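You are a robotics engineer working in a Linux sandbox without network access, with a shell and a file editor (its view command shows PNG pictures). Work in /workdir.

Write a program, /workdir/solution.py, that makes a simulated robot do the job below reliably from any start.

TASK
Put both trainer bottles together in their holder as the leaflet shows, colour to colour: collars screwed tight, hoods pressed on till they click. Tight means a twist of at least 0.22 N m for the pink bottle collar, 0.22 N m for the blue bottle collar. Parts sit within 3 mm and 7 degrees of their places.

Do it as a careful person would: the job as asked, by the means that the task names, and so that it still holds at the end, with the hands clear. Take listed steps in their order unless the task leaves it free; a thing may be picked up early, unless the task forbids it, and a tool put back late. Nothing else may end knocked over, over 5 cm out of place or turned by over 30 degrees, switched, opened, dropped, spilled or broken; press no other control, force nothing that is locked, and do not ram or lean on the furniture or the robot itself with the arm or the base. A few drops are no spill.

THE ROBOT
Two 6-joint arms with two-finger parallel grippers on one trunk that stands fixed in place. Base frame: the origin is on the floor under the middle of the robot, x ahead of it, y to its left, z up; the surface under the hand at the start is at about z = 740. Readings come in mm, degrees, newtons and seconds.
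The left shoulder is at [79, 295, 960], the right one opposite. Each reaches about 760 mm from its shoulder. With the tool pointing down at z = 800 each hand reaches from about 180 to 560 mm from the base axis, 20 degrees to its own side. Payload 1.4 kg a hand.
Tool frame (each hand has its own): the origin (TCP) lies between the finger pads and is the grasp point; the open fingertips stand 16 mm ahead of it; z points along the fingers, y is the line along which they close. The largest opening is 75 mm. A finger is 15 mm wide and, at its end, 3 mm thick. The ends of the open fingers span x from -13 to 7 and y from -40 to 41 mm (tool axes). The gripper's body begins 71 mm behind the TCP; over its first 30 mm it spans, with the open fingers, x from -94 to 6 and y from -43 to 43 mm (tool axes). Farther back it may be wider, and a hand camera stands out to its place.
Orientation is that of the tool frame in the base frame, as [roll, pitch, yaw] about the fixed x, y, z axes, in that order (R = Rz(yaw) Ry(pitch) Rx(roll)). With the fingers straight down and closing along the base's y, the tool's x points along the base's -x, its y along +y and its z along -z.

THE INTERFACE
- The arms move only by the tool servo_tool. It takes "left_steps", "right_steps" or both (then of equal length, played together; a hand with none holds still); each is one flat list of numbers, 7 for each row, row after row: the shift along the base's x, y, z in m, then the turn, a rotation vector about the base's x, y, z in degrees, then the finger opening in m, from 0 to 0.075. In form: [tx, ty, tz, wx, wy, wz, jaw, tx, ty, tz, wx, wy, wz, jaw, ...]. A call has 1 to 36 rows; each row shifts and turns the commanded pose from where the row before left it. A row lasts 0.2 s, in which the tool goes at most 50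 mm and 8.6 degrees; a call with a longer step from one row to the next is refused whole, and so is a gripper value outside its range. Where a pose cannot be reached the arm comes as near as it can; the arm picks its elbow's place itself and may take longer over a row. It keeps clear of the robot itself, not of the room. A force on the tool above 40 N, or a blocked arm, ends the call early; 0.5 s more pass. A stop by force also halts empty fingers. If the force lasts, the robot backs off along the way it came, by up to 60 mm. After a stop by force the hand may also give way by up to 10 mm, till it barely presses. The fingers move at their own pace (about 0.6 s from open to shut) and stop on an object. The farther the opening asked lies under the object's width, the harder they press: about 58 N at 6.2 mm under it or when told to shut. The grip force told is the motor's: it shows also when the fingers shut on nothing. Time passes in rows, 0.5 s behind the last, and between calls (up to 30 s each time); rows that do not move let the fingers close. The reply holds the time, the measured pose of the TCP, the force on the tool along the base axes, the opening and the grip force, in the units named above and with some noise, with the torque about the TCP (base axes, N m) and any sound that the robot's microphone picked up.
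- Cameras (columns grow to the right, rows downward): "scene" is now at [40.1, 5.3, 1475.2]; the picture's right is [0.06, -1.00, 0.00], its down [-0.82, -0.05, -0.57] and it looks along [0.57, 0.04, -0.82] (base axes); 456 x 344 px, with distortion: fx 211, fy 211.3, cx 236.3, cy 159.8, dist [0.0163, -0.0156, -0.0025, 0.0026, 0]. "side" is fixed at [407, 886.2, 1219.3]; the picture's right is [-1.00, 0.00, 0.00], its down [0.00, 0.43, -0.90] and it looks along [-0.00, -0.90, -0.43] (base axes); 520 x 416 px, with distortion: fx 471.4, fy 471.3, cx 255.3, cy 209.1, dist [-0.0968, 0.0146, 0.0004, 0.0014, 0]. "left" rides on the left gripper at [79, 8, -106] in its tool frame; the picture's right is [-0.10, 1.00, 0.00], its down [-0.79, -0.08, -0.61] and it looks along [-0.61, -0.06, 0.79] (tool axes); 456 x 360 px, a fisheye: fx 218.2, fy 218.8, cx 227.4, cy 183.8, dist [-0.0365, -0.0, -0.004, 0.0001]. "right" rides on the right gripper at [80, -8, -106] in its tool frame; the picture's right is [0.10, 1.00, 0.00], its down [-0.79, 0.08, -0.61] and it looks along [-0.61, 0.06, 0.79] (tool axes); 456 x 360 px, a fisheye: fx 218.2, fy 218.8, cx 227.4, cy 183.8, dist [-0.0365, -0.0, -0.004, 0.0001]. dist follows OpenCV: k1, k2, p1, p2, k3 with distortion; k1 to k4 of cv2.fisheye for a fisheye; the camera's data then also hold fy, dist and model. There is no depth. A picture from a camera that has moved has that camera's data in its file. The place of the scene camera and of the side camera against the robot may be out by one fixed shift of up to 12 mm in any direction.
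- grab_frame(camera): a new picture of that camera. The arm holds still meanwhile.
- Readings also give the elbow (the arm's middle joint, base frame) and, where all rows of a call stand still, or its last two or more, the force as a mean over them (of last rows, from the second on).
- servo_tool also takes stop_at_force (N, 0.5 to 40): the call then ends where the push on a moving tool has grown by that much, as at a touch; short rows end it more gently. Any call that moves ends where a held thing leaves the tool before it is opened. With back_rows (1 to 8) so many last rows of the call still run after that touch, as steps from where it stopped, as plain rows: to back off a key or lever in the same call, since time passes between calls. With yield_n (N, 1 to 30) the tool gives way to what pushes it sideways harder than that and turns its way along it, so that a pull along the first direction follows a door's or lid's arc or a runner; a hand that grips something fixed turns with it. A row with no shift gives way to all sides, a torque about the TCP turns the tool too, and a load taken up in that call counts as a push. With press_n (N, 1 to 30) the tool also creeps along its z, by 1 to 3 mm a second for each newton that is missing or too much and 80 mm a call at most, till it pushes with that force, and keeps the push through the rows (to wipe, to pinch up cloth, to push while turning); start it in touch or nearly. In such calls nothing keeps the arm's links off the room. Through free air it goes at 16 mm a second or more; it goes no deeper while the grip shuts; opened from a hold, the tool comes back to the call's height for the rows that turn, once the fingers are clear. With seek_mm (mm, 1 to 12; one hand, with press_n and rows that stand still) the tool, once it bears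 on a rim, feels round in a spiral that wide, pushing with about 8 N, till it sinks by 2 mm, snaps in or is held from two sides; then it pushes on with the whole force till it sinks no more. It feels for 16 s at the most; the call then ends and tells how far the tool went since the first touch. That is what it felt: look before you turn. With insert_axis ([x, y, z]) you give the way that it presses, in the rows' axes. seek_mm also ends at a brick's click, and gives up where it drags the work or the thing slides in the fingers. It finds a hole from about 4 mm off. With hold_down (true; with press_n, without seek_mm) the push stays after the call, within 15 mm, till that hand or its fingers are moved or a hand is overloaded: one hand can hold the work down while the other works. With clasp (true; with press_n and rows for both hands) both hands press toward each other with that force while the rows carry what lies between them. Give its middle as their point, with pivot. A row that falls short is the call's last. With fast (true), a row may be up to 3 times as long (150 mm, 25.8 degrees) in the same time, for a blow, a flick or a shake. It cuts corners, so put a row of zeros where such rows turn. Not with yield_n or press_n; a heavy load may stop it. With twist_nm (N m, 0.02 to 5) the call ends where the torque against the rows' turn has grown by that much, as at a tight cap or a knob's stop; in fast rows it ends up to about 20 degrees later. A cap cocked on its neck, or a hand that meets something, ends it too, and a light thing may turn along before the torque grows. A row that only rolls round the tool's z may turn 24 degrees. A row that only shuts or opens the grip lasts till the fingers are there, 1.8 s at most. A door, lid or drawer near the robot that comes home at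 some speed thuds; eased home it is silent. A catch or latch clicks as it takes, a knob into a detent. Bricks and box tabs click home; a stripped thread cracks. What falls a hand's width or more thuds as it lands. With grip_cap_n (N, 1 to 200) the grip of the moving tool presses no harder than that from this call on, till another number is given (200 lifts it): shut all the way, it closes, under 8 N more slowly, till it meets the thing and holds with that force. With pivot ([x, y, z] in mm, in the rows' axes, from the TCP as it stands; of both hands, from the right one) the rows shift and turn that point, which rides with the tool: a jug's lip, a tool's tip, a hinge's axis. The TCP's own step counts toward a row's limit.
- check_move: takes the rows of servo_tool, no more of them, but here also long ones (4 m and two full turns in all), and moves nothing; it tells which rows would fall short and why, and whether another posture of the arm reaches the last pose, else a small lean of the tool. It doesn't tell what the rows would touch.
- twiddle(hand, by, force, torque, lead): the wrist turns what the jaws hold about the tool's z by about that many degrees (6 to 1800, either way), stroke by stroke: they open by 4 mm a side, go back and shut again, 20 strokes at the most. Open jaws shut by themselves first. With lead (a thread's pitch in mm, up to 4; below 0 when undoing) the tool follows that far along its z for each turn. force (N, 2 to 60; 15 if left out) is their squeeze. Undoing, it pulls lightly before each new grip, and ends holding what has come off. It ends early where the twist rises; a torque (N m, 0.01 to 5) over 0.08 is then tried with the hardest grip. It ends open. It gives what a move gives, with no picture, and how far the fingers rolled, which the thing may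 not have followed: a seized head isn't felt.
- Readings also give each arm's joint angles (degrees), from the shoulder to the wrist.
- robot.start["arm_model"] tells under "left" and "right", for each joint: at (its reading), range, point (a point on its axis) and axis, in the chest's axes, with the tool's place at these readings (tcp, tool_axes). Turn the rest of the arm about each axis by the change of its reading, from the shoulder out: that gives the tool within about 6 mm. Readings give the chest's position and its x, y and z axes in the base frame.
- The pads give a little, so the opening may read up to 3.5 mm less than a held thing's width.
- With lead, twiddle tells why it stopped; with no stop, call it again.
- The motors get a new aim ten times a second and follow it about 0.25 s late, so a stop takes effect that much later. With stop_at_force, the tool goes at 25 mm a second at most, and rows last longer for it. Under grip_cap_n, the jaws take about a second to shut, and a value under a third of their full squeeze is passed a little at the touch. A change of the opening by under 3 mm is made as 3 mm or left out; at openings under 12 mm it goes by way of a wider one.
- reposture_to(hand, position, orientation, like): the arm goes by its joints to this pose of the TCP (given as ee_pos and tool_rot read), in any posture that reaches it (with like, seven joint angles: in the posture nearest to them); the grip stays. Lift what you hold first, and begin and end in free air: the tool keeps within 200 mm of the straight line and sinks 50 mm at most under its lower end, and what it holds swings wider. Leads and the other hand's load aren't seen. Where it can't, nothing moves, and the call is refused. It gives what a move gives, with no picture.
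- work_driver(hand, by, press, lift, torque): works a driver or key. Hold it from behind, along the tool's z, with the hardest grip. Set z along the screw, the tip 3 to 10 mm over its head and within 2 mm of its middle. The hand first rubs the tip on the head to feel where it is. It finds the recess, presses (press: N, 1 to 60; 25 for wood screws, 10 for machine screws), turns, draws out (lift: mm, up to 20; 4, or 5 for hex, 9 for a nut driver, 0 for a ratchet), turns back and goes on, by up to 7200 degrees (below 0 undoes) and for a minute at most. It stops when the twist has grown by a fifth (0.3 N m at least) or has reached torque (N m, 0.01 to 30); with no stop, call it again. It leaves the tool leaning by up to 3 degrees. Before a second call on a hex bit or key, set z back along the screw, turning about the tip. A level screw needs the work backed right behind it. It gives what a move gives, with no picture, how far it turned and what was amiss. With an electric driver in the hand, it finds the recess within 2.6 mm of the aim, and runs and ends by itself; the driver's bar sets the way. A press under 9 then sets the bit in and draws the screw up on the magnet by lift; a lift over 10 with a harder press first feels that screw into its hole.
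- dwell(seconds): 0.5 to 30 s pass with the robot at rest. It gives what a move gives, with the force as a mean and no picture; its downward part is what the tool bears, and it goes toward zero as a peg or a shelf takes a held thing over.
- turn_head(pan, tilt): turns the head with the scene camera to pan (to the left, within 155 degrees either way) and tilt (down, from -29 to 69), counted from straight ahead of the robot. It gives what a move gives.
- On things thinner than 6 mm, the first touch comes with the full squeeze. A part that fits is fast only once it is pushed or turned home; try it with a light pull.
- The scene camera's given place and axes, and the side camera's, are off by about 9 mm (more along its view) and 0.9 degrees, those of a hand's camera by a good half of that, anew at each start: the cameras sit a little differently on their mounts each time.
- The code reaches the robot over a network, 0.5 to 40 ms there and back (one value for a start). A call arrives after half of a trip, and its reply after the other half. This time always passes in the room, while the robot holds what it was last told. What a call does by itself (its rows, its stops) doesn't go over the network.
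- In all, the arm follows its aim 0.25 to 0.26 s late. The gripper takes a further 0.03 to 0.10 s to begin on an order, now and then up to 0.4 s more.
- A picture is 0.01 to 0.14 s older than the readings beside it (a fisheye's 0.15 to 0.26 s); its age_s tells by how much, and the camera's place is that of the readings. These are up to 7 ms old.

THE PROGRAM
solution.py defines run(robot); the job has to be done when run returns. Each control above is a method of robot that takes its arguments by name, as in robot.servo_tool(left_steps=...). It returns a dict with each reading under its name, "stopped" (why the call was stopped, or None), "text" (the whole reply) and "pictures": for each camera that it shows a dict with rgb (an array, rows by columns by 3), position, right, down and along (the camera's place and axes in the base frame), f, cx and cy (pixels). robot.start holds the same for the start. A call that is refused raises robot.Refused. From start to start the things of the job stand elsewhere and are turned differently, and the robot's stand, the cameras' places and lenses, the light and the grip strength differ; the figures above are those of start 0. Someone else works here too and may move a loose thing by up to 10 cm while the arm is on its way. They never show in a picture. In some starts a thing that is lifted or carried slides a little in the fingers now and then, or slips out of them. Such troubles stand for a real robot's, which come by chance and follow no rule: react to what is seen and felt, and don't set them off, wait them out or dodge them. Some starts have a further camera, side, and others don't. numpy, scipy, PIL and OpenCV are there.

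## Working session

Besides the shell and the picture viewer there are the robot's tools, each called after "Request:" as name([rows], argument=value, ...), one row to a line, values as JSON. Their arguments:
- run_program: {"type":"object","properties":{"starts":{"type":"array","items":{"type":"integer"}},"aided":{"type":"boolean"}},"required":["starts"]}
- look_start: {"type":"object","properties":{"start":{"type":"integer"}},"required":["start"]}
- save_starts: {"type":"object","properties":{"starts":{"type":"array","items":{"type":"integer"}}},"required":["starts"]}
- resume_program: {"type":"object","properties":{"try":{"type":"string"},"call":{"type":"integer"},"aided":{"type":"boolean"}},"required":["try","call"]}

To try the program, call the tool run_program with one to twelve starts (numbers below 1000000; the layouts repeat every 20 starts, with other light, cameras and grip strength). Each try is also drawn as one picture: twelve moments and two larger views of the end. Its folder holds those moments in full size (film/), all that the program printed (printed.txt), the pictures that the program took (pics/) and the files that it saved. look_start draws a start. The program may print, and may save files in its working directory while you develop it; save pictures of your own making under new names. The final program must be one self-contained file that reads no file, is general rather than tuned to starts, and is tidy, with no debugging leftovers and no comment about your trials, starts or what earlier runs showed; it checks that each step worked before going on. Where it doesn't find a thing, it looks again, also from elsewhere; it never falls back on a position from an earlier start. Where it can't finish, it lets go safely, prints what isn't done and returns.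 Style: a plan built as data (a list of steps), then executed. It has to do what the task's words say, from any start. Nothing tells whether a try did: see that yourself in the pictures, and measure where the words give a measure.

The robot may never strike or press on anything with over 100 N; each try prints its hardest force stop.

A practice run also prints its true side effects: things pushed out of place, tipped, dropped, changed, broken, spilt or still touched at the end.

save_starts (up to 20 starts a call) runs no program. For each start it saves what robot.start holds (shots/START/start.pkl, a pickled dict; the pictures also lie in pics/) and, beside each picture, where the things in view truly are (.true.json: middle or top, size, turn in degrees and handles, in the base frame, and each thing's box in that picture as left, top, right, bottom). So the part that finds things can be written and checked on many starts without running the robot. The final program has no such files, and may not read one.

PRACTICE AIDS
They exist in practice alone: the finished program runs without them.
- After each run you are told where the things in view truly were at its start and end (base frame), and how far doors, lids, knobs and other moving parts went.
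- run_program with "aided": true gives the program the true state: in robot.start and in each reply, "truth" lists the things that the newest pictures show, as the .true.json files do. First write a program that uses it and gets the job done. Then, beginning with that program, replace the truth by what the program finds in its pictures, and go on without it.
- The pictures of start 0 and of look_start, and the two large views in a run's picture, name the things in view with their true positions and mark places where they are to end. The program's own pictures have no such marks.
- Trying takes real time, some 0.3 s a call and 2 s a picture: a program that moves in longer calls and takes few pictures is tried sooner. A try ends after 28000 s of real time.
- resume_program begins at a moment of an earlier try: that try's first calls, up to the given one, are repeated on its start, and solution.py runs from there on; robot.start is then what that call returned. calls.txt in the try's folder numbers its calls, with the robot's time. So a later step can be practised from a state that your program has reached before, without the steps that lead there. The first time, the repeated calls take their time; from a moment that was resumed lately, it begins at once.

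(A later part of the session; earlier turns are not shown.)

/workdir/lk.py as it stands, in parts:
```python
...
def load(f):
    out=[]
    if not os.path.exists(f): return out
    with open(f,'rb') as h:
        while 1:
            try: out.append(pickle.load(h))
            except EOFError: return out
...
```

```bash
cd /workdir; for i in 8 9 10 11; do echo "--- x$i"; cat dev/x$i.py | cut -c1-220; done; grep -n "HANDLING = " -A14 src/*.py
```

```text
--- x8
CAP=1e9
def stack_z(s,c):
    a=[truth_of(s.robot.truth,s.world.parts[c,k]) for k in ('bottle','ring','straw','teat','collar')]
    return [None if x is None else (x[0][2],*x[1]['foot_top_z']) for x in a]
def to_hold(s,collar):
    world,bottle=s.world,s.world.parts[collar.colour,'bottle']
    hold,way=plan_tightening(world,collar); s.turn_bottle(collar,hold.spin,10)
    for hand in SIDE: s.withdraw(hand); s.jaw[hand]=opening(collar)
    s.travel(way.hand,s.postures(way.hand,way.tool(collar.pose.p+45*UP)))
    tool=hold.tool(bottle.pose.p)
    s.approach(hold.hand,bottle,levelled(bottle.pose).inverse()@tool,-SIDE_APPROACH*tool.R[:,2])
    s.extra=[(w.merit,w.hand,(w.grip.R,w.grip.p),w.spin,w.stroke) for w in (hold,way)]; s.save_state('hold'); return hold,way
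def run(robot):
    s=resumed(X,robot,'016_start88','screw_down_blue_collar'); c='blue'; collar,bottle=s.world.parts[c,'collar'],s.world.parts[c,'bottle']
    try:
        hold,way=to_hold(s,collar)
        for force in (6,12,18,24,36,60):
            P('##### force',force); s.fingers(hold.hand,0,force); s.send({hold.hand:[]},rest=4); s.status(hold.hand,'held'); P(stack_z(s,c)); s.world.unsettle()
            s.grasp_collar(collar,way,10)
            s.probe(collar,way,f'u{force}',-1,push=3,limit=.5,degrees=7); s.probe(collar,way,f'r{force}',push=3,limit=.5,degrees=7)
            s.let_collar_go(collar); s.fingers(hold.hand,opening(bottle)); P(stack_z(s,c))
        s.withdraw(way.hand); s.withdraw(hold.hand); s.save_state('free')
        way=plan_strokes(s.world,collar); s.post(way,collar); s.grasp_collar(collar,way)
        for push in (9,16,23,30):
            s.probe(collar,way,f'one{push}',push=push*(1 if push<10 else .85),limit=9,degrees=30,pace=3)
        s.let_collar_go(collar)
    except Exception: P(traceback.format_exc()); print(traceback.format_exc()[-300:])
    print('t',s.robot.t,'calls',s.robot.n)
--- x9
CAP=1e9
def to_hold(s,collar):
    world,bottle=s.world,s.world.parts[collar.colour,'bottle']
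    hold,way=plan_tightening(world,collar); s.turn_bottle(collar,hold.spin,10)
    for hand in SIDE: s.withdraw(hand); s.jaw[hand]=opening(collar)
    s.travel(way.hand,s.postures(way.hand,way.tool(collar.pose.p+45*UP)))
    tool=hold.tool(bottle.pose.p)
    s.approach(hold.hand,bottle,levelled(bottle.pose).inverse()@tool,-SIDE_APPROACH*tool.R[:,2])
    return hold,way
def run(robot):
    s=resumed(X,robot,'016_start88','screw_down_blue_collar'); c='blue'; collar,bottle=s.world.parts[c,'collar'],s.world.parts[c,'bottle']
    def both(force,turned):
        s.grasp_collar(collar,way,turned); s.fingers(hold.hand,0,force); s.world.unsettle()
    def off():
        s.fingers(hold.hand,opening(bottle)); s.let_collar_go(collar)
    try:
        hold,way=to_hold(s,collar)
        P('##### first 36'); both(36,0); s.probe(collar,way,'a36',limit=.5,degrees=10); off()
        P('##### first 60'); both(60,0); s.probe(collar,way,'a60',limit=.5,degrees=10); off()
        for limit in (.33,.55):
            for _ in range(3):
                both(36,0); t=s.probe(collar,way,f'r{limit}',limit=limit); off()
                if t: break
            both(36,15); s.probe(collar,way,f'u{limit}',-1,push=3,limit=.9,degrees=12,pace=1); off()
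    except Exception: P(traceback.format_exc()); print(traceback.format_exc()[-300:])
    print('t',s.robot.t,'calls',s.robot.n)
--- x10
CAP=1e9
def side(tilt,lower,back=0):
    g=grip_on('bottle',0,tilt).moved(-lower*UP); d=unit(g.R[:,2]*[1,1,0]); return g.moved(-back*d)
def run(robot):
    s=resumed(X,robot,'016_start88','screw_down_blue_collar'); c='blue'; world=s.world; collar,bottle=world.parts[c,'collar'],world.parts[c,'bottle']
    def test(h,b,tag,pic=False):
        s.fingers(h,0,36); w=s.reading[h+'_gripper_width']; P('  RESULT',tag,w,'z',s.arms[h].tool().p[2].round(1),'n',s.robot.n)
        if pic:
            s.shoot(h); s.shoot(OTHER[h])
    def go(h,b,spin,g):
        tool=upright(b.pose.p,spin)@g
        s.glide(h,tool,pace=8); s.look(h); tool=upright(b.pose.p,spin)@g; s.glide(h,tool,pace=8)
    try:
        hold,way=plan_tightening(world,collar); s.turn_bottle(collar,hold.spin,10); h=hold.hand
        for hand in SIDE: s.withdraw(hand); s.jaw[hand]=opening(collar)
        s.travel(way.hand,rest_posture(way.hand))
        tool=hold.tool(bottle.pose.p)
        s.approach(h,bottle,levelled(bottle.pose).inverse()@tool,-SIDE_APPROACH*tool.R[:,2])
        test(h,bottle,'base',True)
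        for dz in (4,4):
            s.glide(h,s.arms[h].tool().moved(-dz*UP)); s.status(h,'pressed')
        s.relax(h); s.fingers(h,70)
        for g in ((-50,26),(-50,34),(-62,24),(-62,24,4),(-68,18),(-50,18,4),(-50,10)):
            go(h,bottle,hold.spin,side(*g)); test(h,bottle,g,g==(-62,24)); s.fingers(h,70)
        s.withdraw(h)
        for g in ((55,10),(70,0)):
            tool=upright(bottle.pose.p,hold.spin+180)@side(*g)
            try:
                if g[0]==55: s.approach(h,bottle,levelled(bottle.pose).inverse()@tool,-SIDE_APPROACH*tool.R[:,2])
                else: go(h,bottle,hold.spin+180,side(*g))
                test(h,bottle,g,True); s.fingers(h,70)
            except Stuck as e: P('  RESULT',g,e); break
        s.withdraw(h); s.travel(h,rest_posture(h))
        b=world.parts['pink','bottle']; h='right'; space=Space(world,h,70,[b,world.parts['pink','well']],[]); g=side(-50,18)
        m,spin=max((space.comfort([t,t.moved(-50*t.R[:,2])]),k) for k in range(-180,180,10) for t in [upright(b.pose.p,k)@g])
        tool=upright(b.pose.p,spin)@g; s.jaw[h]=70; P('pink',m,spin)
        s.approach(h,b,levelled(b.pose).inverse()@tool,-SIDE_APPROACH*tool.R[:,2]); test(h,b,'bare',True); s.fingers(h,70); s.withdraw(h)
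    except Exception: P(traceback.format_exc()); print(traceback.format_exc()[-300:])
    print('t',s.robot.t,'calls',s.robot.n)
--- x11
CAP=1e9
def to_hold(s,collar):
    world,bottle=s.world,s.world.parts[collar.colour,'bottle']
    hold,way=plan_tightening(world,collar); s.turn_bottle(collar,hold.spin,10)
    for hand in SIDE: s.withdraw(hand); s.jaw[hand]=opening(collar)
    s.travel(way.hand,s.postures(way.hand,way.tool(collar.pose.p+45*UP)))
    tool=hold.tool(bottle.pose.p)
    s.approach(hold.hand,bottle,levelled(bottle.pose).inverse()@tool,-SIDE_APPROACH*tool.R[:,2])
    return hold,way
def run(robot):
    s=resumed(X,robot,'016_start88','screw_down_blue_collar'); c='blue'; world=s.world; collar,bottle=world.parts[c,'collar'],world.parts[c,'bottle']
    def say(tag):
        r=s.reading; ax=world.seat(collar).p
        P(f"  R {tag:14s} n{s.robot.n} w {r[o+'_gripper_width']} g {r[o+'_grip_force']} | wt {r[h+'_gripper_width']} g {r[h+'_grip_force']} F {r[h+'_contact_force']} Fo {r[o+'_contact_force']} T {s.torque(h,ax):.2f} {-s.
    def hold_at(tool,pushes,tag):
        for push in pushes:
            for _ in s.bear(h,[[tool],[tool]],push,rest=2): pass
            say(f'{tag} push {push}')
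    try:
        hold,way=to_hold(s,collar); h,o=way.hand,hold.hand
        for asked in (51.5,48.3,45,0):
            Worker.fingers(s,o,asked,200); say(f'pos {asked}')
        Worker.fingers(s,o,70); Worker.fingers(s,o,0,36); say('cap 36')
        s.grasp_collar(collar,way,5); say('gripped'); tool=s.spiral(collar,0,1.5)[0]
        hold_at(tool,(0,3,6,10,16,6,0,-3),'t36')
        Worker.fingers(s,h,0,200); say('turner hard')
        hold_at(tool,(0,6,16,0),'t60')
        Worker.fingers(s,o,0,200); say('both hard')
        hold_at(tool,(6,16,0),'t60h60')
        Worker.fingers(s,o,70); Worker.fingers(s,o,50,200); say('pos 50')
        hold_at(tool,(0,6,0),'t60p50')
        Worker.fingers(s,o,70); Worker.fingers(s,o,0,16); say('cap 16')
        hold_at(tool,(0,3,6,0),'t60h16')
        Worker.fingers(s,o,0,36); say('cap 36')
        path=s.spiral(collar,9,1.5)
        for _ in s.bear(h,[[t] for t in path],0,rest=2): say('slow r')
        for _ in s.bear(h,[[path[0]],[path[-1]],[path[0]]],0,rest=2): say('fast u r u')
        s.let_collar_go(collar); say('off'); Worker.fingers(s,o,70)
    except Exception: P(traceback.format_exc()); print(traceback.format_exc()[-300:])
    print('t',s.robot.t,'calls',s.robot.n)
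src/e_planner.py:28:HANDLING = dict(
src/e_planner.py-29-    bottle=Handling(grasp=74, width=53, force=20, lift=55, seat=0, clear=20, mouth=20, drop=2, rest=8, rim=20),
src/e_planner.py-30-    ring=Handling(grasp=3, width=52, force=15, lift=65, seat=90, clear=22, mouth=22, drop=5, rest=12, rim=22),
src/e_planner.py-31-    straw=Handling(grasp=97, width=14.5, force=12, lift=65, seat=26.6, clear=86, mouth=6, drop=0, rest=3, rim=86),
src/e_planner.py-32-    teat=Handling(grasp=33, width=11, force=7, lift=45, seat=114.2, clear=10, mouth=6, drop=1, rest=4, rim=8),
src/e_planner.py-33-    collar=Handling(grasp=13, width=51.5, force=20, lift=45, seat=96.2, clear=58, mouth=21, drop=4, rest=11, rim=20),
src/e_planner.py-34-    hood=Handling(grasp=14, width=51.5, force=15, lift=45, seat=115.2, clear=39, mouth=7, drop=0, rest=4.5, rim=8),
src/e_planner.py-35-)
src/e_planner.py-36-
src/e_planner.py-37-
src/e_planner.py-38-class Stuck(Exception):
src/e_planner.py-39-    """A step did not work out."""
src/e_planner.py-40-
src/e_planner.py-41-
src/e_planner.py-42-def gripper_balls(jaw):
```

```bash
cd /workdir; cat t_pq.py; cat > t_gr.py <<'E'
import sys,pickle,numpy as np
def calls(d):
    with open(f'runs/{d}/calls.pkl','rb') as f:
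        while True:
            try: yield pickle.load(f)
            except EOFError: return
if __name__=='__main__':
    d=sys.argv[1]; a,b=(int(sys.argv[2]),int(sys.argv[3])) if sys.argv[2:] else (0,9999)
    marks={}
    for l in open(f'runs/{d}/out.txt'):
        if l.startswith('====='): w=l.split(); marks[int(w[5])+1]=' '.join(w[1:4])
    for n,name,kw,e in calls(d):
        if n in marks and a<=n<=b: print('==',marks[n])
        if name!='servo_tool' or not a<=n<=b: continue
        o=''
        for h in ('left','right'):
            if e[h+'_grip_force']>2: o+=f" | {h[0]} w{e[h+'_gripper_width']:.1f} g{e[h+'_grip_force']:.0f} Fz{e[h+'_contact_force'][2]:.1f} Tz{e[h+'_wrist_torque'][2]:.2f} z{e[h+'_ee_pos'][2]:.1f}"
        if o: print(n,kw.get('grip_cap_n',''),o)
E
python3 t_gr.py 021_start93 0 330
```

```text
import sys; sys.path.insert(0,'/workdir'); a=sys.argv[1:]; sys.argv=['x']
from lk import *
C=load(f'runs/{a[0]}/calls.pkl'); col=a[3]
f=lambda v,n=1:' '.join(f'{x:{n+4}.{n}f}' for x in v)
for n,name,kw,e in C:
    if int(a[1])<=n<=int(a[2]):
        T=e.get('truth') or []; s=''; b=[t for t in T if col+' trainer' in t['name']]
        if b:
            b=b[0]; s=f"bo {b['centre'][0]:.0f},{b['centre'][1]:.0f},{b['centre'][2]:.0f} y{b['yaw']:.0f} t{b['tilt']}"
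            for key,tag in ((col+' bottle collar','co'),('wide teat','te'),(col+' handle','ri')):
                t=[t for t in T if key in t['name'] and np.hypot(t['centre'][0]-b['centre'][0],t['centre'][1]-b['centre'][1])<20]
                if t: t=t[0]; s+=f" {tag} {t['centre'][0]-b['centre'][0]:.0f},{t['centre'][1]-b['centre'][1]:.0f},{t['centre'][2]:.0f} r{(t['yaw']-b['yaw'])%360:.0f} t{t['tilt']}"
        if name=='grab_frame': continue
        print(n,*[f"{h[0]} F{f(e[h+'_contact_force'],0)} T{f(e[h+'_wrist_torque'],2)} w{e[h+'_gripper_width']:.0f}|" for h in SIDE],s)
== fit pink bottle
26 20  | l w51.5 g18 Fz-0.1 Tz0.07 z820.3
27   | l w51.5 g18 Fz-2.4 Tz0.02 z883.1
29   | l w51.5 g18 Fz-1.3 Tz0.04 z883.4
31   | l w51.5 g17 Fz0.1 Tz-0.02 z868.7
34   | l w51.5 g18 Fz0.1 Tz-0.03 z862.2
37   | l w51.5 g17 Fz1.0 Tz-0.03 z855.1
40   | l w51.5 g17 Fz0.7 Tz-0.02 z847.0
41   | l w51.5 g17 Fz1.5 Tz-0.02 z837.0
42   | l w51.5 g17 Fz0.7 Tz-0.02 z832.0
== fit blue bottle
56 20  | r w51.3 g17 Fz2.5 Tz0.00 z823.1
57   | r w51.3 g16 Fz-1.1 Tz-0.03 z885.7
59   | r w51.3 g16 Fz-0.2 Tz-0.04 z886.0
61   | r w51.3 g16 Fz-0.6 Tz0.07 z875.1
64   | r w51.3 g16 Fz0.9 Tz-0.03 z866.9
67   | r w51.3 g16 Fz1.4 Tz0.03 z859.2
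70   | r w51.3 g16 Fz0.5 Tz-0.02 z849.9
71   | r w51.3 g17 Fz0.5 Tz0.03 z841.8
72   | r w51.3 g17 Fz1.1 Tz-0.01 z836.7
== fit blue ring
85 15  | r w51.3 g9 Fz0.5 Tz-0.01 z811.2
86   | r w51.3 g9 Fz-2.2 Tz-0.02 z886.8
88   | r w51.3 g8 Fz-1.2 Tz0.01 z887.0
90   | r w50.6 g12 Fz0.4 Tz0.00 z895.9
93   | r w50.6 g13 Fz0.6 Tz0.04 z887.6
96   | r w50.6 g13 Fz1.7 Tz0.04 z880.5
99   | r w50.6 g12 Fz2.1 Tz0.05 z871.4
100   | r w50.6 g13 Fz1.2 Tz-0.03 z862.9
101   | r w50.6 g13 Fz1.1 Tz0.00 z858.2
== fit blue straw
114 12  | r w12.7 g13 Fz2.9 Tz0.01 z844.8
115   | r w12.7 g13 Fz-1.6 Tz0.01 z917.3
117   | r w12.7 g14 Fz-0.4 Tz-0.02 z917.6
119   | r w12.7 g14 Fz-0.6 Tz0.01 z989.4
122   | r w12.7 g13 Fz-1.5 Tz0.02 z975.4
125   | r w12.7 g14 Fz0.7 Tz0.03 z903.5
128   | r w12.7 g14 Fz1.1 Tz0.00 z894.9
131   | r w12.7 g14 Fz1.5 Tz-0.01 z885.9
== fit blue teat
146   | r w8.5 g6 Fz1.7 Tz0.03 z784.1
147   | r w8.5 g5 Fz-1.8 Tz-0.01 z837.0
149   | r w8.5 g6 Fz-0.8 Tz0.04 z837.1
151   | r w8.5 g5 Fz-0.9 Tz-0.02 z937.6
154   | r w8.5 g6 Fz-0.1 Tz-0.02 z929.7
157   | r w8.5 g6 Fz0.3 Tz0.01 z918.4
160   | r w10.3 g23 Fz4.4 Tz-0.01 z915.2
161   | r w10.3 g23 Fz-1.8 Tz-0.01 z911.2
== fit blue collar
175 20  | l w50.8 g20 Fz0.9 Tz0.00 z771.6
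176   | l w50.8 g20 Fz-0.6 Tz0.01 z825.6
178   | l w50.8 g19 Fz0.6 Tz0.08 z996.9
179   | l w50.8 g20 Fz0.7 Tz0.00 z996.8
181   | l w50.8 g20 Fz-0.7 Tz-0.01 z942.1
184   | l w50.8 g20 Fz0.1 Tz0.00 z930.3
187   | l w50.8 g20 Fz0.5 Tz-0.01 z898.1
190   | l w50.8 g20 Fz0.8 Tz-0.02 z892.2
193   | l w50.8 g20 Fz-0.4 Tz-0.03 z882.7
194   | l w50.8 g20 Fz4.0 Tz0.03 z873.7
195   | l w50.8 g20 Fz2.9 Tz-0.03 z873.8
196   | l w50.8 g20 Fz3.0 Tz-0.01 z873.8
199   | l w50.8 g20 Fz8.6 Tz0.05 z873.2
200   | l w50.8 g19 Fz10.9 Tz0.03 z873.4
201   | l w50.8 g20 Fz9.2 Tz0.02 z871.5
202   | l w50.8 g19 Fz9.8 Tz0.03 z869.1
203   | l w50.8 g19 Fz2.8 Tz0.00 z869.4
== screw_down blue collar
211 36  | l w50.8 g35 Fz0.4 Tz0.01 z873.9
212   | l w50.8 g35 Fz6.3 Tz0.07 z873.4
213   | l w50.8 g34 Fz7.9 Tz0.00 z873.8
214   | l w50.8 g34 Fz9.0 Tz0.04 z872.3
215   | l w50.8 g35 Fz9.0 Tz0.01 z869.4
216   | l w50.8 g35 Fz3.7 Tz-0.01 z869.9
223 36  | l w50.8 g36 Fz-0.5 Tz0.02 z872.3
224   | l w50.8 g35 Fz5.2 Tz0.04 z871.9
225   | l w50.8 g35 Fz9.7 Tz0.03 z872.2
226   | l w50.8 g35 Fz7.9 Tz0.07 z870.5
227   | l w50.8 g35 Fz6.8 Tz0.04 z868.2
228   | l w50.8 g35 Fz4.7 Tz0.01 z868.7
235 36  | l w50.4 g33 Fz-0.3 Tz-0.03 z870.6
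236   | l w50.4 g33 Fz5.0 Tz0.03 z870.0
237   | l w50.4 g33 Fz9.0 Tz0.08 z870.5
238   | l w50.4 g33 Fz7.3 Tz0.06 z868.4
239   | l w50.4 g33 Fz8.9 Tz0.03 z866.1
240   | l w50.4 g33 Fz3.1 Tz0.00 z866.6
247 36  | l w49.9 g36 Fz0.4 Tz-0.02 z868.8
248   | l w49.9 g35 Fz5.0 Tz0.05 z868.3
249   | l w49.9 g35 Fz8.1 Tz0.02 z868.6
250   | l w49.9 g35 Fz11.0 Tz0.00 z866.5
251   | l w49.9 g34 Fz7.8 Tz0.04 z864.3
252   | l w49.9 g36 Fz4.0 Tz-0.03 z864.8
259 36  | l w50.6 g32 Fz0.5 Tz0.01 z868.7
260   | l w50.6 g32 Fz3.1 Tz0.04 z868.3
261   | l w50.6 g31 Fz9.5 Tz0.07 z868.6
262   | l w50.6 g32 Fz13.6 Tz0.05 z866.3
263   | l w50.6 g31 Fz5.2 Tz0.05 z864.3
264   | l w50.6 g31 Fz1.5 Tz0.03 z865.4
273 36  | l w50.8 g35 Fz-0.4 Tz-0.01 z868.5
274   | l w50.8 g34 Fz2.9 Tz0.03 z867.6
275   | l w50.8 g34 Fz4.4 Tz0.03 z867.4
276   | l w50.8 g35 Fz13.0 Tz0.09 z865.3
277   | l w50.8 g34 Fz10.9 Tz0.07 z863.1
278   | l w50.8 g34 Fz4.9 Tz0.00 z863.8
== tighten blue collar
298 36  | r w50.8 g33 Fz0.7 Tz0.02 z867.0
299   | r w50.8 g34 Fz12.6 Tz0.04 z862.3
300   | r w50.8 g34 Fz12.3 Tz0.01 z862.2
301 12  | l w52.2 g12 Fz-0.8 Tz0.01 z802.3 | r w50.8 g33 Fz14.4 Tz-0.05 z862.1
302 30  | l w50.6 g29 Fz-0.5 Tz0.03 z802.3 | r w50.8 g34 Fz8.6 Tz0.00 z862.2
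303   | l w50.6 g30 Fz-0.2 Tz-0.45 z802.4 | r w50.8 g34 Fz12.5 Tz0.52 z860.9
304   | r w50.8 g34 Fz14.6 Tz0.09 z860.9
305   | r w50.8 g34 Fz0.6 Tz0.00 z866.0
310 36  | r w50.6 g34 Fz-0.8 Tz0.01 z867.4
311   | r w50.6 g34 Fz9.5 Tz0.03 z861.9
312   | r w50.6 g35 Fz8.9 Tz0.00 z861.3
313 12  | l w52.2 g12 Fz-0.3 Tz0.03 z801.9 | r w50.6 g34 Fz9.9 Tz-0.04 z861.2
314 30  | l w50.6 g29 Fz1.5 Tz-0.07 z802.0 | r w50.6 g34 Fz11.9 Tz0.04 z861.2
315   | l w50.6 g29 Fz1.8 Tz0.03 z802.0 | r w50.6 g34 Fz15.2 Tz-0.05 z860.9
316   | l w50.6 g29 Fz1.9 Tz0.03 z802.0 | r w50.6 g34 Fz12.4 Tz-0.11 z860.7
317   | l w50.6 g29 Fz3.1 Tz0.04 z802.0 | r w50.6 g34 Fz15.1 Tz-0.09 z860.3
318   | l w50.6 g29 Fz1.3 Tz0.01 z802.0 | r w50.6 g35 Fz14.8 Tz-0.06 z860.4
319   | l w50.6 g29 Fz-0.2 Tz0.11 z802.0 | r w50.6 g34 Fz10.6 Tz-0.10 z860.3
320   | l w50.6 g29 Fz1.4 Tz0.02 z801.9 | r w50.6 g34 Fz14.7 Tz-0.05 z860.2
321   | l w50.6 g29 Fz1.1 Tz0.05 z802.0 | r w50.6 g34 Fz14.8 Tz-0.10 z860.2
322   | l w50.6 g29 Fz0.6 Tz-0.03 z802.0 | r w50.6 g34 Fz17.0 Tz-0.05 z860.0
323   | l w50.6 g29 Fz0.6 Tz0.06 z801.9 | r w50.6 g34 Fz15.7 Tz-0.07 z860.2
324   | l w50.6 g30 Fz0.2 Tz0.07 z802.0 | r w50.6 g34 Fz12.7 Tz-0.10 z860.4
325   | r w50.6 g34 Fz13.5 Tz0.00 z860.4
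326   | r w50.6 g34 Fz2.5 Tz0.00 z864.8
```

```bash
cd /workdir; ls runs | tail -18 | head -6; grep -v "look\|STOP\|fingers\|^      " runs/017_start88/out.txt | cut -c1-330 | head -70; grep "RESULT" runs/019_start88/out.txt; grep "  R " runs/020_start88/out.txt | cut -c1-170
```

```text
016_start94
016_start95
017_start88
018_start88
019_start88
020_start88
  handles 26.5
     T  we [388.7 -11.7 754. ] y158 t0 bo [389. -11. 804.] y170 t0 ri [389. -11. 812.] y-154 t0 te [389. -10. 881.] y-130 t0 co [389. -11. 858.] y156 t0
   twisted n281 z 865.6 lag [-0.2  2.5 -2. ] [ 0.3  0.4 -0.5] F [-1.3, -2.8, -0.7] T [0.06, 0.01, -0.01] w 50.4 g 31.2
  handles 74.5
     T  we [388.7 -11.7 754. ] y158 t0 bo [388. -11. 804.] y39 t0 ri [388. -11. 812.] y76 t0 te [388. -12. 881.] y98 t0 co [388. -11. 858.] y25 t0
#### state hold call 294 t=345.7
##### force 6
   held n296 z 808.9 lag [ 1.6 -0.6 -0.7] [ 0.6 -0.3 -0.1] F [1.6, 0.4, 1.0] T [0.0, -0.01, -0.05] w 52.9 g 4.8
[(np.float64(804.0), 748.0, 860.0), (np.float64(813.0), 781.0, 844.0), (np.float64(824.0), 775.0, 873.0), (np.float64(881.0), 861.0, 901.0), (np.float64(858.0), 845.0, 871.0)]
     T  bo [387. -11. 804.] y40 t0 ri [387. -11. 812.] y76 t0 te [386. -11. 881.] y99 t0 co [386. -11. 858.] y25 t0
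  probe u6 right [(304, 0.07, 0.08, (345, 59, 36), [-1.8, -1.5, -0.2], [0.4, 0.6, 0.5]), (305, 0.03, 0.13, (345, 59, 36), [-2.7, -0.4, 1.1], [0.5, -0.1, 0.5]), (306, -0.08, -0.06, (346, 59, 36), [-0.5, 0.0, 1.7], [1.0, 0.0, -0.5]), (307, -0.12, -0.02, (346, 60, 37), [-1.8, 0.8, 2.1], [2.6, 0.7, 0.1]), (308, -0.13, -0.08, (346, 5
     T  bo [387. -11. 804.] y42 t0 ri [388. -11. 812.] y79 t0 te [387. -11. 881.] y102 t0 co [387. -11. 857.] y31 t0
     T  bo [387. -11. 804.] y42 t0 ri [388. -11. 812.] y79 t0 te [387. -11. 881.] y102 t0 co [387. -11. 857.] y31 t0
  probe r6 right [(312, -0.1, -0.01, (349, 60, 37), [-2.2, -1.0, 2.4], [0.7, 0.9, 0.9]), (313, -0.04, -0.0, (349, 60, 37), [1.4, 0.9, 4.7], [2.7, -0.8, 0.2]), (314, 0.04, 0.07, (349, 60, 37), [2.7, 0.3, 4.5], [2.8, -1.3, 0.4]), (315, 0.07, 0.04, (348, 60, 37), [2.7, 1.3, 2.2], [1.2, -0.2, 0.0]), (316, 0.11, 0.03, (346, 59, 36), 
     T  bo [387. -12. 804.] y42 t1 ri [387. -11. 812.] y78 t1 te [386. -12. 881.] y101 t1 co [386. -12. 857.] y25 t1
   twisted n319 z 864.9 lag [-4.  -3.6 -6.5] [-2.4  1.4 -1.3] F [2.9, 1.4, 3.0] T [0.01, 0.19, 0.08] w 50.1 g 34.3
[(np.float64(804.0), 748.0, 860.0), (np.float64(812.0), 781.0, 844.0), (np.float64(824.0), 775.0, 872.0), (np.float64(881.0), 861.0, 901.0), (np.float64(858.0), 845.0, 870.0)]
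##### force 12
   held n324 z 807.7 lag [ 1.2 -1.1  0.5] [ 0.2 -0.4 -0. ] F [-2.4, 0.3, 0.3] T [0.0, 0.01, 0.01] w 52.1 g 14.1
[(np.float64(804.0), 748.0, 860.0), (np.float64(813.0), 781.0, 844.0), (np.float64(824.0), 775.0, 873.0), (np.float64(882.0), 862.0, 902.0), (np.float64(858.0), 846.0, 871.0)]
     T  bo [387. -11. 804.] y43 t0 ri [387. -10. 813.] y79 t0 te [386. -11. 881.] y102 t0 co [386. -11. 858.] y26 t0
  probe u12 right [(329, 0.02, -0.01, (343, 59, 36), [1.4, 0.1, 0.8], [-2.2, 0.7, 1.0]), (330, -0.02, 0.05, (343, 59, 36), [-2.5, -0.8, 2.1], [-0.9, 0.1, -0.2]), (331, -0.2, -0.1, (344, 59, 36), [-2.5, -1.1, 2.6], [-1.2, -1.0, -0.8]), (332, -0.2, -0.14, (343, 59, 36), [-1.9, 0.2, 2.4], [-1.5, -0.8, -0.1]), (333, -0.25, -0.23, (3
     T  bo [387. -11. 804.] y46 t0 ri [387. -11. 812.] y82 t0 te [387. -11. 881.] y105 t0 co [387. -11. 857.] y32 t0
     T  bo [387. -11. 804.] y46 t0 ri [387. -11. 812.] y82 t0 te [387. -11. 881.] y105 t0 co [387. -11. 857.] y32 t0
  probe r12 right [(337, -0.09, -0.08, (346, 59, 36), [-1.3, -0.4, 2.0], [-1.8, 0.2, 0.1]), (338, -0.03, -0.08, (347, 60, 37), [2.1, 1.4, 4.1], [-2.0, -0.1, 0.4]), (339, 0.02, -0.03, (347, 60, 37), [2.1, 0.1, 4.7], [-1.1, -0.5, 1.5]), (340, 0.07, 0.05, (345, 60, 37), [3.9, -0.5, 3.5], [-0.6, 0.4, 0.0]), (341, 0.11, 0.03, (344, 6
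     T  bo [386. -11. 804.] y45 t0 ri [387. -11. 812.] y82 t0 te [386. -11. 880.] y105 t0 co [386. -11. 857.] y26 t0
   twisted n344 z 865.7 lag [-5.5 -4.3 -7.2] [-2.4  1.9 -1.1] F [2.9, 0.6, 3.5] T [0.02, 0.15, 0.07] w 50.1 g 34.3
[(np.float64(804.0), 748.0, 860.0), (np.float64(812.0), 781.0, 844.0), (np.float64(824.0), 775.0, 872.0), (np.float64(881.0), 861.0, 901.0), (np.float64(858.0), 845.0, 870.0)]
##### force 18
   held n349 z 807.4 lag [ 2.2 -1.1  0.8] [ 0.2 -0.4 -0. ] F [0.5, 0.3, -0.2] T [-0.03, 0.0, 0.0] w 51.8 g 15.1
[(np.float64(804.0), 748.0, 860.0), (np.float64(813.0), 781.0, 844.0), (np.float64(824.0), 775.0, 873.0), (np.float64(881.0), 861.0, 901.0), (np.float64(858.0), 845.0, 870.0)]
     T  bo [386. -11. 804.] y45 t0 ri [386. -11. 812.] y82 t0 te [386. -12. 881.] y105 t0 co [386. -11. 858.] y27 t0
  probe u18 right [(354, 0.0, 0.04, (342, 60, 37), [1.1, 1.5, 1.5], [0.0, -0.2, 0.3]), (355, 0.05, -0.0, (342, 60, 37), [1.2, 0.8, 2.6], [1.1, 0.9, -0.2]), (356, -0.13, -0.08, (341, 59, 36), [-1.4, 0.0, 2.2], [0.3, -0.5, 0.2]), (357, -0.21, -0.19, (342, 60, 37), [-2.6, 0.2, 2.3], [0.2, 0.0, 0.4]), (358, -0.27, -0.24, (343, 60, 3
     T  bo [386. -11. 804.] y46 t0 ri [387. -11. 812.] y83 t0 te [387. -11. 880.] y106 t0 co [386. -11. 857.] y33 t0
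     T  bo [386. -11. 804.] y46 t0 ri [387. -11. 812.] y83 t0 te [387. -11. 880.] y106 t0 co [386. -11. 857.] y33 t0
  probe r18 right [(362, -0.07, -0.04, (347, 60, 37), [-1.6, -0.9, 3.3], [0.1, 0.5, 0.6]), (363, -0.04, 0.01, (347, 60, 37), [1.3, -0.4, 7.7], [0.9, 1.0, 0.8]), (364, 0.06, 0.01, (346, 60, 36), [2.3, 0.7, 2.7], [0.1, -0.1, -0.6]), (365, 0.09, 0.05, (346, 61, 37), [2.7, 1.0, 4.6], [0.2, -1.1, 0.9]), (366, 0.09, 0.08, (344, 61, 37
     T  bo [386. -11. 804.] y45 t0 ri [386. -11. 812.] y82 t0 te [386. -11. 880.] y105 t0 co [386. -11. 857.] y27 t0
   twisted n369 z 865.9 lag [-3.7 -2.7 -5.5] [-2.1  1.5 -1.4] F [3.3, 1.3, 2.7] T [-0.05, 0.06, 0.08] w 50.1 g 33.4
[(np.float64(804.0), 748.0, 860.0), (np.float64(812.0), 781.0, 844.0), (np.float64(824.0), 775.0, 872.0), (np.float64(881.0), 861.0, 901.0), (np.float64(858.0), 845.0, 870.0)]
##### force 24
   held n374 z 807.4 lag [ 1.9 -1.1  0.8] [ 0.1 -0.3 -0.1] F [0.6, 0.7, 0.2] T [0.0, 0.03, 0.01] w 51.8 g 21.1
[(np.float64(804.0), 748.0, 860.0), (np.float64(813.0), 781.0, 844.0), (np.float64(824.0), 775.0, 873.0), (np.float64(881.0), 861.0, 901.0), (np.float64(858.0), 845.0, 871.0)]
     T  bo [386. -11. 804.] y46 t0 ri [386. -11. 813.] y82 t0 te [386. -11. 881.] y106 t0 co [386. -11. 858.] y27 t0
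  probe u24 right [(379, 0.06, 0.05, (341, 60, 36), [1.7, 0.3, 0.7], [-0.2, 0.5, -0.7]), (380, 0.07, 0.06, (342, 61, 37), [0.2, -0.2, 2.5], [0.7, 1.0, 0.3]), (381, -0.17, -0.1, (341, 60, 36), [-2.3, -0.7, 3.4], [0.7, -0.7, 0.1]), (382, -0.39, -0.36, (342, 60, 36), [-1.6, -0.3, 1.4], [-0.4, 0.1, -0.2]), (383, -0.48, -0.42, (342, 
     T  bo [386. -11. 804.] y46 t0 ri [386. -11. 812.] y82 t0 te [386. -12. 881.] y107 t0 co [386. -12. 857.] y33 t0
     T  bo [386. -11. 804.] y46 t0 ri [386. -11. 812.] y82 t0 te [386. -12. 881.] y107 t0 co [386. -12. 857.] y33 t0
  probe r24 right [(387, -0.15, -0.07, (347, 61, 36), [-1.7, -0.8, 1.3], [-3.1, 0.5, -0.2]), (388, -0.02, -0.05, (347, 61, 36), [1.6, -1.1, 7.2], [-0.2, 0.7, -0.7]), (389, 0.09, 0.01, (347, 62, 37), [2.6, 0.8, 2.0], [-1.2, 0.5, -0.1]), (390, 0.06, 0.03, (346, 61, 37), [2.7, 0.4, 2.5], [-0.6, 0.1, 0.5]), (391, 0.05, 0.04, (345, 6
     T  bo [385. -11. 804.] y45 t0 ri [386. -10. 812.] y82 t0 te [385. -10. 880.] y106 t0 co [385. -11. 857.] y27 t0
   twisted n394 z 864.4 lag [-2.4 -2.1 -4.1] [-1.8  1.2 -0.9] F [1.1, -1.4, 3.8] T [0.01, 0.09, 0.06] w 50.4 g 32.2
[(np.float64(804.0), 748.0, 860.0), (np.float64(812.0), 781.0, 844.0), (np.float64(824.0), 775.0, 872.0), (np.float64(881.0), 861.0, 901.0), (np.float64(858.0), 845.0, 870.0)]
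##### force 36
   held n399 z 807.6 lag [ 1.9 -1.1  0.6] [ 0.1 -0.3  0.1] F [-0.3, -0.7, 0.2] T [0.01, 0.01, 0.0] w 51.5 g 31.0
[(np.float64(804.0), 748.0, 860.0), (np.float64(812.0), 781.0, 844.0), (np.float64(824.0), 775.0, 872.0), (np.float64(881.0), 861.0, 901.0), (np.float64(858.0), 845.0, 870.0)]
     T  bo [386. -11. 804.] y45 t0 ri [386. -11. 812.] y82 t0 te [387. -11. 881.] y106 t0 co [386. -11. 858.] y27 t0
  probe u36 right [(404, 0.04, 0.08, (342, 61, 37), [-1.9, -1.5, 2.7], [0.3, 0.3, -0.5]), (405, -0.04, 0.02, (342, 61, 37), [-0.2, -0.2, 2.9], [0.4, -0.1, 0.2]), (406, -0.22, -0.13, (341, 61, 36), [-0.7, 0.0, 2.3], [-0.8, -0.8, -0.5]), (407, -0.43, -0.33, (341, 61, 36), [-2.2, 0.0, 1.4], [0.6, -0.7, 1.0]), (408, -0.57, -0.52, (3
     T  bo [387. -12. 804.] y46 t1 ri [388. -12. 812.] y83 t1 te [389. -12. 881.] y108 t1 co [388. -13. 858.] y28 t1
     T  bo [387. -12. 804.] y46 t1 ri [388. -12. 812.] y83 t1 te [389. -12. 881.] y108 t1 co [388. -13. 858.] y28 t1
  probe r36 right [(410, -0.57, -0.52, (342, 62, 37), [-2.2, 0.5, 3.6], [-0.1, -0.5, 1.4]), (411, -0.08, -0.05, (344, 62, 37), [2.4, 0.5, 3.2], [-2.0, 0.0, 0.0]), (412, 0.01, -0.05, (344, 62, 37), [1.5, 1.2, 2.8], [-3.9, -1.1, -0.4]), (413, 0.08, 0.03, (343, 62, 37), [0.4, -1.1, 5.4], [2.5, 1.6, -0.2]), (414, 0.11, 0.08, (342, 6
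     T  bo [385. -12. 804.] y45 t0 ri [385. -11. 812.] y82 t0 te [385. -12. 880.] y107 t0 co [385. -12. 857.] y24 t0
   twisted n417 z 866.0 lag [-1.9 -3.3 -5.1] [-1.7  1.2 -1.1] F [1.9, 1.1, -0.5] T [0.09, -0.01, 0.06] w 50.1 g 31.9
[(np.float64(804.0), 748.0, 860.0), (np.float64(812.0), 781.0, 844.0), (np.float64(824.0), 775.0, 872.0), (np.float64(881.0), 861.0, 901.0), (np.float64(858.0), 845.0, 870.0)]
##### force 60
   held n422 z 807.7 lag [ 2.  -0.9  0.5] [ 0.  -0.4  0.1] F [0.4, 0.1, -0.6] T [-0.02, 0.04, -0.01] w 51.5 g 51.3
[(np.float64(804.0), 748.0, 860.0), (np.float64(812.0), 781.0, 844.0), (np.float64(824.0), 775.0, 872.0), (np.float64(881.0), 861.0, 901.0), (np.float64(858.0), 845.0, 870.0)]
     T  bo [386. -12. 804.] y45 t0 ri [386. -11. 812.] y82 t0 te [387. -12. 881.] y107 t0 co [386. -12. 858.] y24 t0
  probe u60 right [(427, 0.02, -0.01, (339, 62, 37), [1.1, 0.8, 0.2], [0.1, -0.5, 0.5]), (428, -0.07, -0.01, (338, 62, 36), [-1.9, -0.7, 3.0], [0.7, -0.1, 0.7]), (429, -0.23, -0.18, (338, 62, 36), [-1.5, 0.7, 3.0], [-0.7, -1.1, 0.4]), (430, -0.39, -0.3, (339, 62, 36), [-1.1, 0.5, 0.2], [0.0, -1.2, 0.4]), (431, -0.57, -0.47, (339
     T  bo [387. -13. 804.] y47 t1 ri [388. -12. 812.] y83 t1 te [390. -13. 881.] y109 t1 co [388. -13. 858.] y26 t1
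     T  bo [387. -13. 804.] y47 t1 ri [388. -12. 812.] y83 t1 te [390. -13. 881.] y109 t1 co [388. -13. 858.] y26 t1
  probe r60 right [(434, -0.72, -0.66, (339, 62, 36), [0.3, 3.0, 3.4], [0.6, -0.6, 0.4]), (435, -0.17, -0.22, (342, 63, 37), [0.8, 0.7, 3.7], [-3.1, -0.3, 0.6]), (436, 0.01, -0.13, (342, 63, 37), [2.8, 0.6, 4.1], [-3.2, -1.1, 0.2]), (437, 0.18, 0.08, (341, 63, 36), [0.8, -0.3, 4.3], [-1.8, -0.1, 1.3]), (438, 0.38, 0.27, (342, 63
     T  bo [384. -12. 805.] y44 t2 ri [384. -12. 813.] y80 t2 te [383. -12. 882.] y107 t2 co [383. -12. 858.] y25 t2
  RESULT base 52.4 z 809.2 n 294
  RESULT (-50, 26) 52.4 z 801.7 n 304
  RESULT (-50, 34) 52.4 z 794.0 n 309
  RESULT (-62, 24) 52.6 z 802.8 n 314
  RESULT (-62, 24, 4) 52.6 z 801.4 n 321
  RESULT (-68, 18) 52.6 z 808.8 n 326
  RESULT (-50, 18, 4) 52.6 z 808.6 n 331
  RESULT (-50, 10) 52.6 z 818.1 n 336
  RESULT (55, 10) 52.9 z 819.0 n 346
  RESULT (70, 0) 53.2 z 827.5 n 353
  R pos 51.5       n294 w 52.9 g 10.7 | wt 68.3 g 0.1 F [0.2, 0.2, 0.3] Fo [-2.0, 0.9, 1.8] T -0.04 -0.03 rel (345, 59, 36)
  R pos 48.3       n295 w 52.4 g 28.2 | wt 68.3 g 0.1 F [-0.5, 0.7, 0.1] Fo [-1.6, 0.9, 0.0] T -0.02 -0.05 rel (345, 59, 36)
  R pos 45         n296 w 52.1 g 50.1 | wt 68.3 g 0.0 F [-0.4, -0.4, 1.5] Fo [0.0, -0.3, 0.8] T -0.02 -0.01 rel (345, 59, 36)
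  R pos 0          n297 w 52.1 g 50.6 | wt 68.3 g 0.0 F [-0.3, 0.4, 0.9] Fo [-0.7, 0.7, 1.9] T -0.03 0.02 rel (345, 59, 36)
  R cap 36         n299 w 52.4 g 34.7 | wt 68.3 g 0.0 F [-0.3, -0.1, 1.2] Fo [1.2, -0.1, -0.4] T -0.02 0.00 rel (345, 59, 37)
  R gripped        n306 w 52.4 g 34.6 | wt 50.4 g 30.6 F [-2.8, -2.2, 0.3] Fo [1.3, 0.8, 0.5] T 0.01 0.06 rel (345, 59, 37)
  R t36 push 0     n308 w 52.4 g 35.1 | wt 50.4 g 30.1 F [1.4, 0.2, 1.1] Fo [1.8, -0.1, 0.6] T 0.04 0.09 rel (345, 59, 35)
  R t36 push 3     n310 w 52.4 g 33.8 | wt 50.4 g 30.1 F [-2.2, -0.9, 0.1] Fo [1.2, -0.2, -0.1] T -0.02 0.04 rel (345, 59, 35)
  R t36 push 6     n312 w 50.1 g 27.9 | wt 50.4 g 30.4 F [1.2, 0.3, 5.6] Fo [1.1, -0.1, 0.8] T 0.04 0.05 rel (345, 62, 35)
  R t36 push 10    n314 w 50.1 g 28.0 | wt 50.4 g 29.6 F [1.6, 1.1, 11.7] Fo [2.0, 0.7, -0.3] T 0.09 0.07 rel (346, 62, 36)
  R t36 push 16    n316 w 50.1 g 28.0 | wt 50.4 g 30.6 F [-0.2, -0.3, 12.1] Fo [1.2, -0.6, 0.5] T 0.11 0.11 rel (345, 63, 36)
  R t36 push 6     n318 w 50.1 g 28.5 | wt 50.4 g 30.3 F [1.7, 1.9, 6.1] Fo [0.7, -0.5, -0.4] T 0.05 0.02 rel (345, 62, 36)
  R t36 push 0     n320 w 50.1 g 29.0 | wt 50.4 g 30.6 F [-1.1, 1.0, -0.3] Fo [1.0, -1.1, -0.5] T -0.00 0.04 rel (345, 63, 36)
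  R t36 push -3    n322 w 52.4 g 31.1 | wt 50.4 g 31.1 F [-3.3, -0.2, -0.8] Fo [3.2, -1.1, 1.0] T -0.10 0.00 rel (344, 62, 35)
  R turner hard    n323 w 52.4 g 30.9 | wt 50.4 g 50.7 F [-1.6, 0.2, -1.2] Fo [1.9, -1.1, 0.2] T -0.07 -0.02 rel (344, 62, 35)
  R t60 push 0     n325 w 52.4 g 31.2 | wt 50.4 g 50.2 F [-1.0, 1.8, 0.2] Fo [2.6, -1.4, 0.0] T -0.17 -0.07 rel (344, 62, 35)
  R t60 push 6     n327 w 50.1 g 29.4 | wt 50.4 g 50.6 F [0.1, -0.1, 6.0] Fo [-0.4, -0.9, 1.4] T -0.05 -0.06 rel (346, 62, 36)
  R t60 push 16    n329 w 49.8 g 28.7 | wt 50.4 g 50.4 F [-0.3, -0.2, 12.3] Fo [-0.6, -0.3, 0.2] T 0.07 0.08 rel (346, 63, 36)
  R t60 push 0     n331 w 52.4 g 31.1 | wt 50.4 g 50.5 F [0.3, 0.7, 0.8] Fo [-0.8, -0.1, -0.1] T 0.17 0.14 rel (346, 63, 36)
  R both hard      n332 w 52.1 g 50.3 | wt 50.4 g 50.3 F [0.9, 0.3, -0.5] Fo [-1.2, -0.6, 0.0] T 0.18 0.12 rel (346, 63, 36)
  R t60h60 push 6  n334 w 52.1 g 51.4 | wt 50.4 g 50.7 F [-2.3, -0.8, 3.5] Fo [0.2, -1.1, 1.0] T 0.07 0.10 rel (345, 62, 35)
  R t60h60 push 16 n336 w 52.1 g 50.9 | wt 50.4 g 50.5 F [-1.3, -2.1, 16.1] Fo [-0.7, -2.3, 0.6] T 0.09 0.15 rel (345, 62, 35)
  R t60h60 push 0  n338 w 52.1 g 51.3 | wt 50.4 g 50.3 F [-1.8, -0.1, 0.8] Fo [-0.7, -0.7, 0.0] T 0.17 0.19 rel (345, 62, 35)
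  R pos 50         n340 w 52.6 g 15.3 | wt 50.4 g 50.3 F [-0.7, -0.5, -0.3] Fo [0.3, -0.8, 0.7] T 0.07 0.10 rel (345, 63, 36)
  R t60p50 push 0  n342 w 52.6 g 14.9 | wt 50.4 g 50.2 F [-0.6, -1.2, -0.2] Fo [0.1, -0.1, 0.1] T 0.09 0.06 rel (345, 62, 35)
  R t60p50 push 6  n344 w 51.8 g 11.0 | wt 50.4 g 50.5 F [0.1, 0.0, 4.8] Fo [-0.5, -1.1, 0.2] T -0.03 -0.03 rel (345, 62, 36)
  R t60p50 push 0  n346 w 52.6 g 14.5 | wt 50.4 g 50.6 F [-2.7, -0.3, 0.4] Fo [1.0, -1.1, -0.1] T -0.01 0.01 rel (346, 63, 36)
  R cap 16         n348 w 52.4 g 13.4 | wt 50.4 g 50.7 F [-0.9, -0.3, 0.5] Fo [-1.3, 0.6, 0.4] T -0.04 0.04 rel (346, 63, 36)
  R t60h16 push 0  n350 w 52.4 g 18.3 | wt 50.4 g 50.2 F [-3.3, -1.9, -0.5] Fo [-0.1, 0.2, 0.8] T 0.03 0.06 rel (346, 63, 36)
  R t60h16 push 3  n352 w 51.5 g 13.9 | wt 50.4 g 50.5 F [0.2, 0.4, 2.1] Fo [-0.7, 0.2, 0.1] T 0.01 -0.01 rel (346, 63, 37)
  R t60h16 push 6  n354 w 51.2 g 13.2 | wt 50.4 g 50.3 F [-2.9, -1.6, 5.8] Fo [0.1, -0.3, 0.2] T -0.02 0.05 rel (346, 63, 37)
  R t60h16 push 0  n356 w 51.5 g 14.8 | wt 50.4 g 50.7 F [1.4, 0.4, -0.1] Fo [0.0, -0.4, 0.3] T 0.03 0.01 rel (346, 63, 37)
  R cap 36         n357 w 50.1 g 28.3 | wt 50.4 g 50.2 F [0.0, -0.3, 2.1] Fo [1.2, -0.2, 0.0] T 0.02 0.09 rel (346, 63, 37)
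  R slow r         n358 w 50.1 g 28.1 | wt 50.4 g 50.9 F [-1.0, 0.4, -1.1] Fo [-1.1, 0.2, 0.6] T 0.03 0.05 rel (345, 62, 36)
  R slow r         n359 w 49.8 g 27.7 | wt 50.4 g 49.8 F [2.0, 0.0, 3.0] Fo [-0.5, 0.8, 1.7] T 0.08 0.09 rel (344, 62, 36)
  R slow r         n360 w 50.1 g 28.1 | wt 50.4 g 50.2 F [1.3, 0.3, 1.8] Fo [0.5, 0.4, -0.4] T 0.12 0.06 rel (343, 62, 36)
  R slow r         n361 w 50.1 g 29.1 | wt 50.4 g 50.6 F [1.8, -0.2, 1.2] Fo [1.6, 0.8, -0.2] T 0.06 0.05 rel (342, 62, 36)
  R slow r         n362 w 50.1 g 28.2 | wt 50.4 g 50.1 F [0.7, 0.6, 0.1] Fo [0.0, 0.5, 0.4] T 0.05 0.03 rel (340, 62, 36)
  R slow r         n363 w 49.8 g 28.6 | wt 50.4 g 50.7 F [1.0, 0.8, 0.4] Fo [0.3, -0.8, 0.4] T 0.04 0.04 rel (339, 62, 36)
  R slow r         n364 w 50.1 g 28.6 | wt 50.4 g 50.7 F [-0.7, -0.9, -0.2] Fo [-0.3, 0.0, -0.6] T 0.09 0.08 rel (338, 61, 36)
  R slow r         n365 w 51.5 g 36.3 | wt 50.4 g 50.2 F [0.2, -0.1, -0.5] Fo [4.1, 0.1, 1.7] T 0.27 0.36 rel (337, 61, 36)
  R fast u r u     n366 w 51.5 g 33.2 | wt 50.4 g 50.4 F [-3.4, -1.3, 2.4] Fo [1.0, 0.7, -0.1] T -0.51 -0.42 rel (338, 62, 37)
  R fast u r u     n367 w 49.3 g 27.9 | wt 50.4 g 50.5 F [0.7, -1.2, 1.2] Fo [-0.6, 0.8, 0.6] T 0.04 -0.01 rel (334, 62, 37)
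  R fast u r u     n368 w 51.5 g 34.4 | wt 50.4 g 49.7 F [-2.9, -1.8, 2.3] Fo [-1.2, 1.3, 0.1] T -0.55 -0.51 rel (337, 61, 36)
  R off            n370 w 51.5 g 33.7 | wt 68.3 g 0.1 F [-0.5, -0.4, -0.7] Fo [-1.7, 0.3, 0.1] T -0.05 -0.06 rel (338, 62, 36)
```

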